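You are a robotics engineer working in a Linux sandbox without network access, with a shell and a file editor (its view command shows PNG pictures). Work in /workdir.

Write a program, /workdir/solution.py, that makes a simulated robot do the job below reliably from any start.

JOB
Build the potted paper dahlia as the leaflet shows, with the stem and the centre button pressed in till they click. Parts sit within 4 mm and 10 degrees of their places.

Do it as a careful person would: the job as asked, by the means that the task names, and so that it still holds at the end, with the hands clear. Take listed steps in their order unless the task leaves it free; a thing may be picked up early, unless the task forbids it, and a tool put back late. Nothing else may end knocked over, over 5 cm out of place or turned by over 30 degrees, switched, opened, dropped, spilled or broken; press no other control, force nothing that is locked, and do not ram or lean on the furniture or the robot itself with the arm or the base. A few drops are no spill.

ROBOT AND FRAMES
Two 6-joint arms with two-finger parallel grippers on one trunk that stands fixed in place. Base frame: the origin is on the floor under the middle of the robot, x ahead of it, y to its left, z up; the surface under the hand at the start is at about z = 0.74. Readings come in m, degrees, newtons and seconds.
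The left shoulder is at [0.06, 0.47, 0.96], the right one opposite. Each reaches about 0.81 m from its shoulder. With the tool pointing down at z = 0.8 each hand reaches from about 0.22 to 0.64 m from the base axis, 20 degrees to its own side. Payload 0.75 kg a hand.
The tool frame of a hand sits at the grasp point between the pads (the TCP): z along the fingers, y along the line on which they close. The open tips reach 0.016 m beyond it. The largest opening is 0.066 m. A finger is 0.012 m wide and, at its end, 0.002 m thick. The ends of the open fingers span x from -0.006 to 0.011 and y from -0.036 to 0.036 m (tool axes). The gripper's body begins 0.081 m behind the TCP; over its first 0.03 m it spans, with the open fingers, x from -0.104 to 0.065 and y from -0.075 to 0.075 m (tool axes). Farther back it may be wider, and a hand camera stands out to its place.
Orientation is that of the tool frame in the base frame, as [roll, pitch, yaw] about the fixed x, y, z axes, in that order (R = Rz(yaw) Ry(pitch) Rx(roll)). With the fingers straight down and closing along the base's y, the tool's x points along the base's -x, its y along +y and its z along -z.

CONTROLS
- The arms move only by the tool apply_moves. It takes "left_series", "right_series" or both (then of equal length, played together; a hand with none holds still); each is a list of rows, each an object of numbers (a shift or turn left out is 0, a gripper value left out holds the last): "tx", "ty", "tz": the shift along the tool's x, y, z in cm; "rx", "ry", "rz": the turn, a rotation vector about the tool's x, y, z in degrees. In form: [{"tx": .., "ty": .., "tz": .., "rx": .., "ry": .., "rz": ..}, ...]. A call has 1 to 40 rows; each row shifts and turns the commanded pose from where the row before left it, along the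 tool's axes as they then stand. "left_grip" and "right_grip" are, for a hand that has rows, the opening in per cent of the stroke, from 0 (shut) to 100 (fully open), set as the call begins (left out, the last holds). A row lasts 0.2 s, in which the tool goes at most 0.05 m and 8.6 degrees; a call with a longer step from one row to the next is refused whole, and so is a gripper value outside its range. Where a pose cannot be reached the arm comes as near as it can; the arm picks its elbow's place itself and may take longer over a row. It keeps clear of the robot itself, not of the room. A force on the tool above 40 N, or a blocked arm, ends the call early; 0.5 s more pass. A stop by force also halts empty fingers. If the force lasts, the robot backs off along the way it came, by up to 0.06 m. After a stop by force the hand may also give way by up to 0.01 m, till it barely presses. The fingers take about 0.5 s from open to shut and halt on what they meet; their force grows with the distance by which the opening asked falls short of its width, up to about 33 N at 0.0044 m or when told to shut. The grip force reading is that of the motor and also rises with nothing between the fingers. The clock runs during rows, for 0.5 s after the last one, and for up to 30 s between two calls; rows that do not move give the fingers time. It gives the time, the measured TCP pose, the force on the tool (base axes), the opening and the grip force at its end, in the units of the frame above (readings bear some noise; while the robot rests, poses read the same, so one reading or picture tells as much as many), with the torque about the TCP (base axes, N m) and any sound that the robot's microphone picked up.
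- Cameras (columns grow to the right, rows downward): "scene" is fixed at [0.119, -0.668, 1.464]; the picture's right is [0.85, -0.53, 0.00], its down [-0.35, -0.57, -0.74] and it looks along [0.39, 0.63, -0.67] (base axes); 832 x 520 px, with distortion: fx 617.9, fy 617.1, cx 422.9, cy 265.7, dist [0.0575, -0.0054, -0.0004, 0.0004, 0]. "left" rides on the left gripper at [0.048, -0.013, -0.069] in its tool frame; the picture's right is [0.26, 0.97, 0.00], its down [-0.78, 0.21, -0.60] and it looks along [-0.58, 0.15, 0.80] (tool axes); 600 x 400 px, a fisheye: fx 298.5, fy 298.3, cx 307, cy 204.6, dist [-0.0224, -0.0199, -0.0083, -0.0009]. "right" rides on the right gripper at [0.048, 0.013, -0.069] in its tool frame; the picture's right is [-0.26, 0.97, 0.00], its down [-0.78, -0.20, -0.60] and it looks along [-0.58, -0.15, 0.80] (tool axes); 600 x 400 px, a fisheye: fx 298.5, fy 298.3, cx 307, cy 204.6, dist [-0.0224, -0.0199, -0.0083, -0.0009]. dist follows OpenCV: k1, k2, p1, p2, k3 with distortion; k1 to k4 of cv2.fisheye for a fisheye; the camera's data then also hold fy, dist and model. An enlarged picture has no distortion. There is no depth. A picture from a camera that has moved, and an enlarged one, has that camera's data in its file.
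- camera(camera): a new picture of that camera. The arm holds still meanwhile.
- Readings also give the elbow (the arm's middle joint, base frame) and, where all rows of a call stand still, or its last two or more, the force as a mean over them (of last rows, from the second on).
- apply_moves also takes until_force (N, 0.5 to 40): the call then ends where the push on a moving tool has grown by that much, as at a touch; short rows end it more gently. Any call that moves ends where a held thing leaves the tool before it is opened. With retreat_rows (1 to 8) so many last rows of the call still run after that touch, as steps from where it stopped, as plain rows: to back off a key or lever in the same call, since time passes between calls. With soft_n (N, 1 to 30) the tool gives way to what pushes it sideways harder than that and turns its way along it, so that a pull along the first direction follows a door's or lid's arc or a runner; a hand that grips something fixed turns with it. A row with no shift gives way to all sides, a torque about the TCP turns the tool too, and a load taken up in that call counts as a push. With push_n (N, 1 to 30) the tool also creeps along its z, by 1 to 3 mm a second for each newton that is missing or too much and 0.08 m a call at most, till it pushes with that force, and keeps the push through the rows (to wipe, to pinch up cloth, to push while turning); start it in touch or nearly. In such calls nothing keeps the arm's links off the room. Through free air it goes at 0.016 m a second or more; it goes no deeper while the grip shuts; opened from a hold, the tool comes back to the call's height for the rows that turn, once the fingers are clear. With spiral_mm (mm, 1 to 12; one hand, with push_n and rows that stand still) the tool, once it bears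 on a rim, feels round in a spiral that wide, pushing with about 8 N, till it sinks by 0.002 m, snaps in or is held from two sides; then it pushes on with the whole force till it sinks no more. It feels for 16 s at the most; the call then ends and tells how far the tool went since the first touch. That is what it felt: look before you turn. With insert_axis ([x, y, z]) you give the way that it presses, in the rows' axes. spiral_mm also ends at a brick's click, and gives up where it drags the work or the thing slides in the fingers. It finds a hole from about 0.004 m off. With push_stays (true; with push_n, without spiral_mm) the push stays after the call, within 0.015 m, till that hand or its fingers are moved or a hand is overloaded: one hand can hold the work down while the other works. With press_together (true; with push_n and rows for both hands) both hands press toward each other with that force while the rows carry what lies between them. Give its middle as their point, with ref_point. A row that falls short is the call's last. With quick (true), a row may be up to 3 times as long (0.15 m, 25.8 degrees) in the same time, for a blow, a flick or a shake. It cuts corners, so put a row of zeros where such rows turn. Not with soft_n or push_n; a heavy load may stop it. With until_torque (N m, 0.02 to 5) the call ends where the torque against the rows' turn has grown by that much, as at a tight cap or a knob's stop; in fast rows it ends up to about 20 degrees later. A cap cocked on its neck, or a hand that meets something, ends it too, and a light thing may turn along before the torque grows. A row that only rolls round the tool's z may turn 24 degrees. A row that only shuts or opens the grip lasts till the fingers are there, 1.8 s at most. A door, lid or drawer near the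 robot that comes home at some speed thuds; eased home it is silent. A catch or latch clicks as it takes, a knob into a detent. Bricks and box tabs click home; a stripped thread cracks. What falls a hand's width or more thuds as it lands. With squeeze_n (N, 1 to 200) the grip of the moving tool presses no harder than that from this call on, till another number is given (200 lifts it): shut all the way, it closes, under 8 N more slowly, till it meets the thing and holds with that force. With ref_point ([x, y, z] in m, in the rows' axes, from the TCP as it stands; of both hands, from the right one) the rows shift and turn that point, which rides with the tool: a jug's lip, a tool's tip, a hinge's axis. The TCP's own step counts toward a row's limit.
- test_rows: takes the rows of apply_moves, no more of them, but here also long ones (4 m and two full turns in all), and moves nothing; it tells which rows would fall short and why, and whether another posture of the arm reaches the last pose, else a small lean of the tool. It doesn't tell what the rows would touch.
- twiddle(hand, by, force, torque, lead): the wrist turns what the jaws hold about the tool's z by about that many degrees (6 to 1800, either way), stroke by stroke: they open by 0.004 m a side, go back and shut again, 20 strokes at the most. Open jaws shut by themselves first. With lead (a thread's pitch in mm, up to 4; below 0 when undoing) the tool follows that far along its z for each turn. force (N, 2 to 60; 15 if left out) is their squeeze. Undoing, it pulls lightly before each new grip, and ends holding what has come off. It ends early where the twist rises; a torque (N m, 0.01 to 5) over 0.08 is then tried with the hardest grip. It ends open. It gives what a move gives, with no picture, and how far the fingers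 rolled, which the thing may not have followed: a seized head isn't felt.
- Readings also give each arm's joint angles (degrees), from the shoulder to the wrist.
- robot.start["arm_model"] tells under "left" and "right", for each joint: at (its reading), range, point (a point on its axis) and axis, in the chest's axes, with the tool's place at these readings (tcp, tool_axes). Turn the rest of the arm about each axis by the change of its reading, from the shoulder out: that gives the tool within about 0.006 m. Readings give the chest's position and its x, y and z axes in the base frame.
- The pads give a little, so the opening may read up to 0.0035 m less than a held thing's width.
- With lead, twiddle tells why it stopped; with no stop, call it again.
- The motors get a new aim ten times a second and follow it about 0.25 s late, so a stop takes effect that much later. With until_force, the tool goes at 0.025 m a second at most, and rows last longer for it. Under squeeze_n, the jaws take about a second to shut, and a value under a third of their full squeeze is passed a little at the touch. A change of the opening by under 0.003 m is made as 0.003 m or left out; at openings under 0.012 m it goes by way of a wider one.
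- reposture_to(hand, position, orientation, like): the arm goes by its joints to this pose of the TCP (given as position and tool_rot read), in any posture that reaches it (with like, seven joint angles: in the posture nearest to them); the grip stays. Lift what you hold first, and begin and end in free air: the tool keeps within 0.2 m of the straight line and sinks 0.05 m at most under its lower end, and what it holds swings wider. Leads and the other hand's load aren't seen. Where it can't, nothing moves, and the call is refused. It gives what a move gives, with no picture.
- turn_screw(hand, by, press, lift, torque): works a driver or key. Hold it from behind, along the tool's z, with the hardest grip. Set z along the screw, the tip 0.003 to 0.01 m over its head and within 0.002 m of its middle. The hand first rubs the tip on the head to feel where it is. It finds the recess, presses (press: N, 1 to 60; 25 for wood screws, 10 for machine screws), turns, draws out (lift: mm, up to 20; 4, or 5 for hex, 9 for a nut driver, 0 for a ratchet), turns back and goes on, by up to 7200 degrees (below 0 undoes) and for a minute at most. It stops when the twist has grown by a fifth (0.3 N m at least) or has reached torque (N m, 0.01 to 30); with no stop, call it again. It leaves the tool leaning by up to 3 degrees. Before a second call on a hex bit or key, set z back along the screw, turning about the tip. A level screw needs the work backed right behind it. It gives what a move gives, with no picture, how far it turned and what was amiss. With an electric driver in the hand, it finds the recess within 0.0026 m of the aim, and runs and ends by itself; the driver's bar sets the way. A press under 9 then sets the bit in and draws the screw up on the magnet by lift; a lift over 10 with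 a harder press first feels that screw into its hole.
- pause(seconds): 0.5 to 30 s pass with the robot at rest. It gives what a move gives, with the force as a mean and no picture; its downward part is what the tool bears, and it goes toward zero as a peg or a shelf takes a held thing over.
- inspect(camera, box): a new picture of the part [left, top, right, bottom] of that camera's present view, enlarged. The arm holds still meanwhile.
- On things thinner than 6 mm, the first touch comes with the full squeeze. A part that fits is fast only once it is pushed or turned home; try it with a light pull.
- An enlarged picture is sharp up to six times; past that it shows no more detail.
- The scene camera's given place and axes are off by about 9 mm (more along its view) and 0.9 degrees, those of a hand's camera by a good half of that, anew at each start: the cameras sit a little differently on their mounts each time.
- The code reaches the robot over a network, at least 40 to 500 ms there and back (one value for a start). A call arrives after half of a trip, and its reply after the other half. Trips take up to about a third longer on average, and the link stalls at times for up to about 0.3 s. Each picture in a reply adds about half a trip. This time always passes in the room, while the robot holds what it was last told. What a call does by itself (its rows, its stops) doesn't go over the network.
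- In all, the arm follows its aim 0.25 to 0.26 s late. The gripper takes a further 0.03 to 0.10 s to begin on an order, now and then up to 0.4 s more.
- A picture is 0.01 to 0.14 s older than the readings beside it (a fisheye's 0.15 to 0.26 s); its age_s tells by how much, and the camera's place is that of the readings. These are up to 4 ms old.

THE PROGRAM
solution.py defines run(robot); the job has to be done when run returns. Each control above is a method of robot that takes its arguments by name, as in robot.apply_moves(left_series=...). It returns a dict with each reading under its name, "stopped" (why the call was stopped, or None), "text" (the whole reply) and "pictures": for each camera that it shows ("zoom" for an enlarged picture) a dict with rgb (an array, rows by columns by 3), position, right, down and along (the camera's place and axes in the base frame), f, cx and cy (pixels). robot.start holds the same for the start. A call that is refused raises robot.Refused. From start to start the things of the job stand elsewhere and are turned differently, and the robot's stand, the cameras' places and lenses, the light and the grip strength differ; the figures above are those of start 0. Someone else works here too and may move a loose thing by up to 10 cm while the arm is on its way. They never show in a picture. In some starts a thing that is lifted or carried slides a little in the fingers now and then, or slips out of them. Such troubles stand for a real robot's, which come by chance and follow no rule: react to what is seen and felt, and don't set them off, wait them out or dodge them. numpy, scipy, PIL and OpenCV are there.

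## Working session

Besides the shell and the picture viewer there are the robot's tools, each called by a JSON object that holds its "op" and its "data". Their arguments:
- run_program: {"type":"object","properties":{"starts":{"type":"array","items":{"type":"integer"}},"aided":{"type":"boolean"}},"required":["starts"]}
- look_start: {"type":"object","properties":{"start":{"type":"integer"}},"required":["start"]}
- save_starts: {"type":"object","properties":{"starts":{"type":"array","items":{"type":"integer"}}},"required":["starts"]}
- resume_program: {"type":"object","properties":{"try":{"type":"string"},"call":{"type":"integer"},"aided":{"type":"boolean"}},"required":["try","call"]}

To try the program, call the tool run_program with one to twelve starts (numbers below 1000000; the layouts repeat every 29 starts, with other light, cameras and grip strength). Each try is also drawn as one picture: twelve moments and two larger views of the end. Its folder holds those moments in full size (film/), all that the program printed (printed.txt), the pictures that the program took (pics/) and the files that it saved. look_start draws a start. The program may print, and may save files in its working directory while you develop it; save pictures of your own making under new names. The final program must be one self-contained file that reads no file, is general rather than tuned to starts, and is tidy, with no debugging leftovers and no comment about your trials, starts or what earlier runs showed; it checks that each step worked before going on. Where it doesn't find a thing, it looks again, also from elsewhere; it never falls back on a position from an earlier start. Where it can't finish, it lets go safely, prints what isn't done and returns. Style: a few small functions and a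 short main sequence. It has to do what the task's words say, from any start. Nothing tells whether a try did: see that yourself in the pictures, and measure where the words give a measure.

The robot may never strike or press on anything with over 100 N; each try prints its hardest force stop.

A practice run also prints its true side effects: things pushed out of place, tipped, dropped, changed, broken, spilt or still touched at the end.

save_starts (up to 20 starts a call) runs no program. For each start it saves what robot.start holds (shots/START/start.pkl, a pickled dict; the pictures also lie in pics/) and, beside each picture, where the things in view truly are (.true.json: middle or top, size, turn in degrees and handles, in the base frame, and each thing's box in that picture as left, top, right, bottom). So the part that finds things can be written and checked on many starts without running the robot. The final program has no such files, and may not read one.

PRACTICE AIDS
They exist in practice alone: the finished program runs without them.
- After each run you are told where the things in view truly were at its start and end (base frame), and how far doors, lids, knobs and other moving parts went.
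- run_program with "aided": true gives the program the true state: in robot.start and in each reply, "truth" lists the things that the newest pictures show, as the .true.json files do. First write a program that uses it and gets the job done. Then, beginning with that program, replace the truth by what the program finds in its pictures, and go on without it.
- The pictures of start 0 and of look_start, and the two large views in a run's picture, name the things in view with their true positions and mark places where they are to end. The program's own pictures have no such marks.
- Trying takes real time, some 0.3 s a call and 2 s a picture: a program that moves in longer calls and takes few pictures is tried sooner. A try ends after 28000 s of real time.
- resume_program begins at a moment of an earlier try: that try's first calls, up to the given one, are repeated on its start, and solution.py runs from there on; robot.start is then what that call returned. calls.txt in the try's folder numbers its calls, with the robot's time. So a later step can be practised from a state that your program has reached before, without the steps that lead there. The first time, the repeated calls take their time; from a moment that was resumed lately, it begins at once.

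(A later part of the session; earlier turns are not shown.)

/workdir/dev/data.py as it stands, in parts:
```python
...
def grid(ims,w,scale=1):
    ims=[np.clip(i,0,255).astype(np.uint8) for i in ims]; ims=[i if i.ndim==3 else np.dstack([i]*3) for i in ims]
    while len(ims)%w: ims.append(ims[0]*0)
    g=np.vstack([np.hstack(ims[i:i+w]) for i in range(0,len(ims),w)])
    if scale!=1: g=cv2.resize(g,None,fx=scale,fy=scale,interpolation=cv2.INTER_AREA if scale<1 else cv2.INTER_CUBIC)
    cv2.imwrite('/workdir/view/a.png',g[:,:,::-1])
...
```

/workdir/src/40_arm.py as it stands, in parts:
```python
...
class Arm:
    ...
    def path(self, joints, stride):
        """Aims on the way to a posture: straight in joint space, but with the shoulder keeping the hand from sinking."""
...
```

View /workdir/view/a.png

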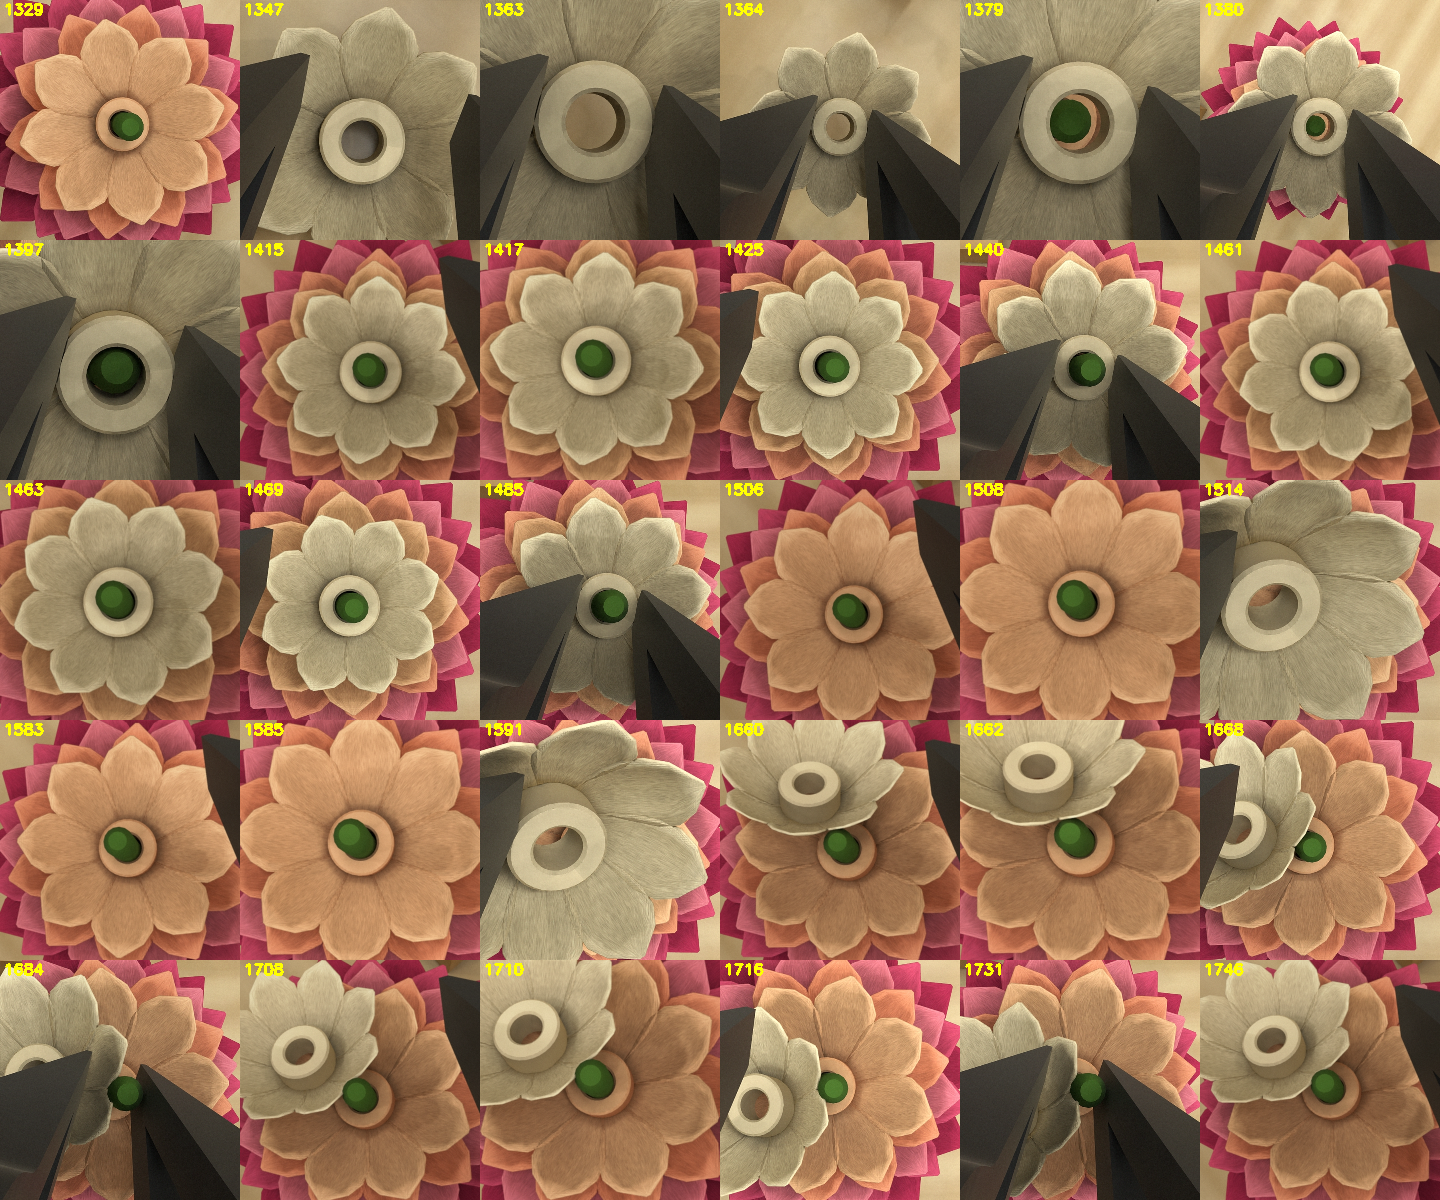

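```bash
cd /workdir && python - <<'EOF'
import glob,re
from collections import Counter
n=Counter(); off={}
for d in sorted(glob.glob('runs/03[469]_*')+glob.glob('runs/04[24]_*')):
    try: L=open(d+'/out.txt').read().split('\n')
    except: continue
    name=None; seen=set()
    for i,l in enumerate(L):
        m=re.search(r'_seated name (.*) turn (\S+) off (\S+)',l)
        if m:
            name=m.group(1)
            if name not in seen: seen.add(name); n[name]+=1; off.setdefault(name,[]).append(abs(float(m.group(3))))
        if ' regrip ' in l and name in('peach ring','cream ring'):
            nxt=[re.search(r'off (\S+)',x).group(1)[:5] if '_seated' in x else x[:60] for x in L[i+1:i+6] if '_seated' in x or 'MISHAP' in x or 'turned' in x]
            prev=[re.search(r'off (\S+)',x).group(1)[:5] for x in L[max(0,i-3):i] if '_seated' in x]
            print(d[5:],name,prev,l[:90],nxt)
import numpy as np
for k,v in off.items(): v=np.array(v); print(k,len(v),'>5:',(v>5).sum(),'>7:',(v>7).sum(),'>10:',(v>10).sum())
EOF
```

```text
036_start58 cream ring ['-5.79'] 1811 regrip (np.float64(-31.927836266388766), 30) 0.0065 [-0.78 -0.77  0.25] ['-15.8', '1860 MISHAP the left arm was stopped']
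036_start58 cream ring ['-20.0'] 1999 regrip (np.float64(-31.913013428393462), 30) 0.0095 [-0.42 -0.68  0.98] ['-11.4', '-12.4']
036_start58 cream ring ['-11.4'] 2045 regrip (np.float64(-31.900982828656225), 30) 0.0065 [-0.84 -0.84 -0.24] ['-12.4']
036_start58 cream ring ['-12.4'] 2092 regrip (np.float64(-31.90931567444857), 30) 0.0068 [-1.08 -0.51 -0.06] []
036_start59 peach ring ['-7.65'] 1982 regrip (np.float64(-18.89961562959659), 30) 0.016 [-0.28  0.27  0.68] ['-6.35', '1993 turned 0.016 [ 0.62 -0.25  0.03]', '2.357']
036_start70 peach ring ['-6.19'] 2064 regrip (np.float64(-25.69575288086137), 30) 0.016 [-0.29 -0.22  1.9 ] ['-20.2', '2076 turned 0.016 [ 0.61 -0.3   0.25]', '-4.54']
039_start89 cream ring ['-5.14'] 2027 regrip (np.float64(-12.133345812217158), 30) 0.0162 [1.16 1.02 1.12] ['-1.04', '2032 turned 0.0162 [-0.28  0.19  0.75]', '1.551']
039_start96 cream ring ['-5.45'] 1626 regrip (np.float64(77.40800998379973), 30) 0.0163 [-0.3   0.04  0.14] ['5.567', '1631 turned 0.0161 [0.14 0.39 1.99]', '0.837']
039_start97 cream ring ['-20.5'] 1598 regrip (np.float64(42.84213393504476), 40) 0.0068 [0.11 0.38 3.27] ['-20.8']
039_start97 cream ring ['-20.5'] 1605 regrip (np.float64(42.84213393504476), 40) 0.0068 [-0.44  0.05 -0.93] ['-20.8']
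039_start97 cream ring ['-20.8'] 1652 regrip (np.float64(42.85811938425209), 40) 0.0065 [-1.34 -1.02 -0.47] ['-19.3']
039_start97 cream ring ['-20.8'] 1657 regrip (np.float64(42.85811938425209), 40) 0.0065 [-0.    0.24  1.08] ['-19.3']
039_start97 cream ring ['-19.3'] 1704 regrip (np.float64(42.84746363554147), 40) 0.0068 [-0.6  -0.43 -0.96] ['-19.1']
039_start97 cream ring ['-19.3'] 1708 regrip (np.float64(42.84746363554147), 40) 0.0065 [-0.43  0.29 -0.83] ['-19.1']
039_start97 cream ring ['-19.1'] 1755 regrip (np.float64(42.865884398107184), 40) 0.0068 [0.15 0.24 4.88] ['-21']
039_start97 cream ring ['-19.1'] 1763 regrip (np.float64(42.865884398107184), 40) 0.0068 [-0.57 -0.16 -1.24] ['-21']
039_start97 cream ring ['-21'] 1810 regrip (np.float64(42.84213393504476), 40) 0.0068 [-0.86  0.37  0.56] []
039_start97 cream ring ['-21'] 1816 regrip (np.float64(42.84213393504476), 40) 0.0065 [-1.3  -0.31 -1.26] []
042_start117 cream ring ['22.11'] 2134 regrip left (np.float64(-19.007411832931545), 30) 0.0069 [-1.89  0.97 -1.1 ] ['21.78']
042_start117 cream ring ['22.11'] 2140 regrip left (np.float64(-19.007411832931545), 30) 0.0066 [-1.27  0.33 -1.99] ['21.78']
042_start117 cream ring ['21.78'] 2194 regrip left (np.float64(-19.000322941211053), 30) 0.0066 [-0.38 -0.18 -1.56] ['22']
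042_start117 cream ring ['21.78'] 2200 regrip left (np.float64(-19.000322941211053), 30) 0.0067 [-0.66 -0.17 -4.25] ['22']
042_start117 cream ring ['22'] 2254 regrip left (np.float64(-18.99961708850948), 30) 0.0066 [-0.78 -0.07 -1.46] ['21.97']
042_start117 cream ring ['22'] 2260 regrip left (np.float64(-18.99961708850948), 30) 0.0066 [-0.79  0.01 -4.46] ['21.97']
042_start117 cream ring ['21.97'] 2314 regrip left (np.float64(-18.98685258984664), 30) 0.0067 [-0.5   0.16 -1.57] ['21.72', '2341 MISHAP the cream ring is not turned as the leaflet show']
042_start117 cream ring ['21.97'] 2320 regrip left (np.float64(-18.98685258984664), 30) 0.0066 [-0.08 -0.67 -1.96] ['21.72', '2341 MISHAP the cream ring is not turned as the leaflet show']
042_start117 cream ring ['22.1'] 2504 regrip left (np.float64(-18.993940068117993), 30) 0.0066 [-0.38 -0.04 -1.76] ['-22.3']
042_start117 cream ring ['22.1'] 2509 regrip left (np.float64(-18.993940068117993), 30) 0.0067 [-0.91 -0.05 -3.07] ['-22.3']
042_start117 cream ring ['-22.3'] 2563 regrip left (np.float64(-18.993235628554842), 30) 0.0066 [ 0.52 -0.47 -0.66] ['21.86']
042_start117 cream ring ['-22.3'] 2569 regrip left (np.float64(-18.993235628554842), 30) 0.0066 [ 0.4  -0.46 -2.67] ['21.86']
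042_start117 cream ring ['21.86'] 2623 regrip left (np.float64(-18.980467971957452), 30) 0.0066 [-0.54 -0.84 -0.04] ['21.95']
042_start117 cream ring ['21.86'] 2629 regrip left (np.float64(-18.980467971957452), 30) 0.0066 [-2.06  0.35 -3.59] ['21.95']
042_start117 cream ring ['21.95'] 2683 regrip left (np.float64(-18.987555615532948), 30) 0.0066 [-1.31  0.05 -1.47] ['21.79', '2710 MISHAP the cream ring is not turned as the leaflet show']
042_start117 cream ring ['21.95'] 2689 regrip left (np.float64(-18.987555615532948), 30) 0.0066 [-0.86 -0.49 -3.35] ['21.79', '2710 MISHAP the cream ring is not turned as the leaflet show']
042_start117 cream ring ['21.55'] 2873 regrip left (np.float64(-18.979065739192258), 30) 0.0067 [-0.94 -0.37 -2.68] ['21.97']
042_start117 cream ring ['21.55'] 2877 regrip left (np.float64(-18.979065739192258), 30) 0.0066 [-1.15  0.18 -3.09] ['21.97']
042_start117 cream ring ['21.97'] 2932 regrip left (np.float64(-18.98685258984664), 30) 0.0067 [-0.93  0.06 -1.58] ['21.54']
042_start117 cream ring ['21.97'] 2938 regrip left (np.float64(-18.98685258984664), 30) 0.0066 [ 0.19 -0.89 -2.27] ['21.54']
042_start117 cream ring ['21.54'] 2992 regrip left (np.float64(-19.006704235239816), 30) 0.0066 [-1.53  0.27 -1.28] ['21.31']
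042_start117 cream ring ['21.54'] 2998 regrip left (np.float64(-19.006704235239816), 30) 0.0066 [-0.46 -0.49 -2.15] ['21.31']
042_start117 cream ring ['21.31'] 3052 regrip left (np.float64(-19.00599697013795), 30) 0.0066 [-0.8   0.28 -0.67] ['21.24', '3080 MISHAP the cream ring is not turned as the leaflet show']
042_start117 cream ring ['21.31'] 3058 regrip left (np.float64(-19.00599697013795), 30) 0.0066 [-0.58 -0.16 -1.76] ['21.24', '3080 MISHAP the cream ring is not turned as the leaflet show']
042_start117 cream ring ['21.67'] 3244 regrip left (np.float64(-18.98614989465218), 30) 0.0066 [-0.24 -0.54 -0.65] ['21.18']
042_start117 cream ring ['21.67'] 3250 regrip left (np.float64(-18.98614989465218), 30) 0.0066 [-0.51 -0.57 -2.47] ['21.18']
042_start117 cream ring ['21.18'] 3304 regrip left (np.float64(-18.96629742332061), 30) 0.0066 [-1.1   0.26 -1.37] ['21.03']
042_start117 cream ring ['21.18'] 3310 regrip left (np.float64(-18.96629742332061), 30) 0.0066 [-1.21 -0.35 -2.77] ['21.03']
042_start117 cream ring ['21.03'] 3364 regrip left (np.float64(-18.980467971957452), 30) 0.0066 [-1.76  0.16 -2.19] ['19.27']
042_start117 cream ring ['21.03'] 3369 regrip left (np.float64(-18.980467971957452), 30) 0.0066 [-1.37  0.02 -2.7 ] ['19.27']
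042_start117 cream ring ['19.27'] 3424 regrip left (np.float64(-18.993940068117993), 30) 0.0066 [-0.7  -0.25 -0.87] ['19.64', '3451 MISHAP the cream ring is not turned as the leaflet show']
042_start117 cream ring ['19.27'] 3429 regrip left (np.float64(-18.993940068117993), 30) 0.0066 [-0.96 -0.35 -3.69] ['19.64', '3451 MISHAP the cream ring is not turned as the leaflet show']
042_start117 cream ring ['19.48'] 3617 regrip left (np.float64(-18.979766690756286), 30) 0.0067 [-1.4   0.06 -1.07] ['18.78']
042_start117 cream ring ['19.48'] 3622 regrip left (np.float64(-18.979766690756286), 30) 0.0066 [-0.75 -0.58 -2.55] ['18.78']
042_start117 cream ring ['18.78'] 3676 regrip left (np.float64(-18.993235628554842), 30) 0.0066 [-0.21 -0.67 -2.27] ['19.39']
042_start117 cream ring ['18.78'] 3680 regrip left (np.float64(-18.993235628554842), 30) 0.0066 [-1.05 -0.21 -2.99] ['19.39']
042_start117 cream ring ['19.39'] 3734 regrip left (np.float64(-19.006704235239816), 30) 0.0066 [-0.55 -0.37 -2.55] ['19.61']
042_start117 cream ring ['19.39'] 3738 regrip left (np.float64(-19.006704235239816), 30) 0.0066 [-1.1   0.06 -3.57] ['19.61']
042_start117 cream ring ['19.61'] 3793 regrip left (np.float64(-19.000322941211053), 30) 0.0066 [-0.18 -0.49 -0.86] ['19.2', '3818 MISHAP the cream ring is not turned as the leaflet show']
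042_start117 cream ring ['19.61'] 3797 regrip left (np.float64(-19.000322941211053), 30) 0.0066 [-1.23  0.38 -2.48] ['19.2', '3818 MISHAP the cream ring is not turned as the leaflet show']
042_start117 cream ring ['19.41'] 3982 regrip left (np.float64(-18.992531520105302), 30) 0.0069 [ 0.02 -0.15 -1.26] ['18.44']
042_start117 cream ring ['19.41'] 3987 regrip left (np.float64(-18.992531520105302), 30) 0.0066 [-0.18 -0.38 -2.56] ['18.44']
042_start117 cream ring ['18.44'] 4041 regrip left (np.float64(-18.986149894652172), 30) 0.0066 [-1.05 -0.12 -0.89] ['19.23']
042_start117 cream ring ['18.44'] 4047 regrip left (np.float64(-18.986149894652172), 30) 0.0066 [-0.87 -0.15 -1.56] ['19.23']
042_start117 cream ring ['19.23'] 4101 regrip left (np.float64(-18.973381907990444), 30) 0.0066 [-0.58 -0.27 -0.36] ['18.86']
042_start117 cream ring ['19.23'] 4106 regrip left (np.float64(-18.973381907990444), 30) 0.0066 [ 0.01 -0.46 -1.73] ['18.86']
042_start117 cream ring ['18.86'] 4161 regrip left (np.float64(-18.980467971957452), 30) 0.0066 [-0.91 -0.37 -1.97] ['19.3', '4186 MISHAP the cream ring is not turned as the leaflet show']
042_start117 cream ring ['18.86'] 4165 regrip left (np.float64(-18.980467971957452), 30) 0.0066 [-0.8  -0.64 -2.57] ['19.3', '4186 MISHAP the cream ring is not turned as the leaflet show']
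042_start122 cream ring ['-6.70'] 1991 regrip right (np.float64(78.31092119240233), 30) 0.0162 [0.28 0.29 1.06] ['-11.9', '2005 turned 0.0163 [0.84 0.65 0.1 ]', '3.788']
042_start95 peach ring ['-5.75'] 1700 regrip left (np.float64(-20.97058128651748), 30) 0.0162 [ 0.34 -0.32  0.92] ['-11.3', '1710 turned 0.0162 [-0.18  0.16  0.05]', '0.286']
044_start127 cream ring ['-10.2'] 2135 regrip left (np.float64(-14.679574239999901), 30) 0.0162 [0.82 0.04 1.25] ['-0.46', '2139 turned 0.0162 [ 0.11 -0.71  3.08]', '-12.6']
044_start127 cream ring ['-12.6'] 2188 regrip left (np.float64(-14.686874130994589), 30) 0.0162 [0.82 0.09 1.36] ['-0.26', '2192 turned 0.0162 [0.05 0.34 1.67]', '1.742']
large leaves 55 >5: 10 >7: 7 >10: 3
small leaves 55 >5: 7 >7: 5 >10: 2
calyx 55 >5: 11 >7: 7 >10: 1
crimson ring 55 >5: 1 >7: 1 >10: 0
dark pink ring 55 >5: 2 >7: 0 >10: 0
rose pink ring 55 >5: 4 >7: 3 >10: 3
coral ring 55 >5: 5 >7: 5 >10: 4
peach ring 54 >5: 4 >7: 1 >10: 0
cream ring 54 >5: 14 >7: 6 >10: 3
```

```bash
cd /workdir && cat dev/e28.py; cat runs/043_start119/out.txt | tail -12 | cut -c1-200; python - <<'EOF'
import sys; sys.path.insert(0,'dev'); from data import *
ims=[cv2.resize(cv2.imread(f'runs/045_start155/pics/{n}_zoom.png')[:,:,::-1],(480,480)) for n in (1397,1440,1485,1514,1591,1363)]
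grid(ims,3)
EOF
```

```text
def grasp2(bench, thing, stance, mode):
    arm, part = stance.arm, PARTS[thing.name]
    grasp = posed(stance, pinch_point(thing))
    bench.go_above(arm, grasp)
    arm.grip(opening_for(part))
    arm.lower(raised(grasp, 0.026), shake=True)
    thing = thing._replace(position=find_again(arm, thing))
    grasp = posed(stance, pinch_point(thing) - HUB_AHEAD * thing.lean @ heading(stance.azimuth))
    if mode == 0:
        arm.lower(grasp, shake=True)
    else:
        arm.lower(raised(grasp, 0.0015), shake=True)
        arm.grip(2 * part.hub + (0.0025 if mode == 1 else 0.001))
        grasp = raised(grasp, TABLE + 0.0005 - pinch_point(thing)[2] + thing.position[2] - TABLE - part.height)
        arm.lower(grasp, shake=True, give=0.004)
    g0, z0, f0 = arm.reading('finger_gap'), arm.pose[2, 3], arm.reading('ft_force')[2]
    arm.grip(0.0, squeeze_n=SQUEEZE)
    arm.origin = grasp
    hold = np.linalg.inv(arm.pose) @ frame(thing.position, thing.lean @ about_z(thing.turn))
    z1 = arm.pose[2, 3]
    arm.lift(arm.origin, 0.04)
    hold = measure_hold(arm, part, hold)
    dbg('RES', thing.name.split()[0], mode, g0 * 1000, arm.reading('finger_gap') * 1000, (thing.position[2] - z0) * 1000, (thing.position[2] - z1) * 1000, f0, ((arm.pose @ hold)[2, 3] - arm.pose[2, 3]) * 1000, np.degrees(np.arccos((arm.pose @ hold)[2, 2])))
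    arm.lower(raised(grasp, 0.003))
    let_go(arm, part)
    return thing

def run(robot):
    bench = Bench(Proxy(robot))
    bench.survey()
    for name in ['cream ring', 'peach ring', 'coral ring', 'rose pink ring', 'crimson ring', 'calyx']:
        thing = [t for t in bench.loose if t.name == name][0]
        for mode in (0, 1, 2):
            try:
                thing = grasp2(bench, thing, bench.ways_to(thing, TILTS, None)[0], mode)
            except Mishap as m:
                dbg('MISHAP', m); clear_hands(bench)
933 047_hover name crimson ring shows 2.379 off [ 0.7  -0.4   0.05] T TRUE crimson [262 389 745] yaw -88.0 tilt 0
951 048_hold shows 2.126 through 1.467 moved [ 1.75  0.35 -0.38] at [ 5.44  0.24 -4.92] T TRUE crimson [262 390 783] yaw -88.0 tilt 0
951 RES crimson 2 19.6 17.4 7.328 7.327 16.3 6.973 1.335
990 049_hover name calyx shows 2.212 off [-0.09  0.5  -1.12] T TRUE calyx [236 228 746] yaw 165.0 tilt 0
1006 050_hold shows 2.009 through 1.625 moved [ 0.25 -0.9  -2.02] at [ 5.46  0.49 -2.56] T TRUE calyx [236 229 786] yaw 167.0 tilt 0
1006 RES calyx 0 27.4 16.5 6.734 6.933 2.9 4.934 1.614
1044 051_hover name calyx shows 2.224 off [ 0.9  -1.43  0.02] T TRUE calyx [237 227 746] yaw 166.0 tilt 0
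1064 052_hold shows 2.09 through 1.673 moved [ 0.12 -0.68 -1.28] at [ 6.49  0.35 -5.85] T TRUE calyx [235 230 784] yaw 165.0 tilt 1
1064 RES calyx 1 19.9 16.2 9.062 9.563 9.5 8.305 2.518
1102 053_hover name calyx shows 2.213 off [-0.5  -0.5   0.01] T TRUE calyx [237 227 746] yaw 162.0 tilt 0
1121 054_hold shows 2.06 through 1.65 moved [ 0.45  0.02 -0.72] at [ 5.31  0.45 -6.22] T TRUE calyx [235 230 784] yaw 166.0 tilt 1
1121 RES calyx 2 20.2 17.1 8.647 8.745 16.3 8.041 1.329
```

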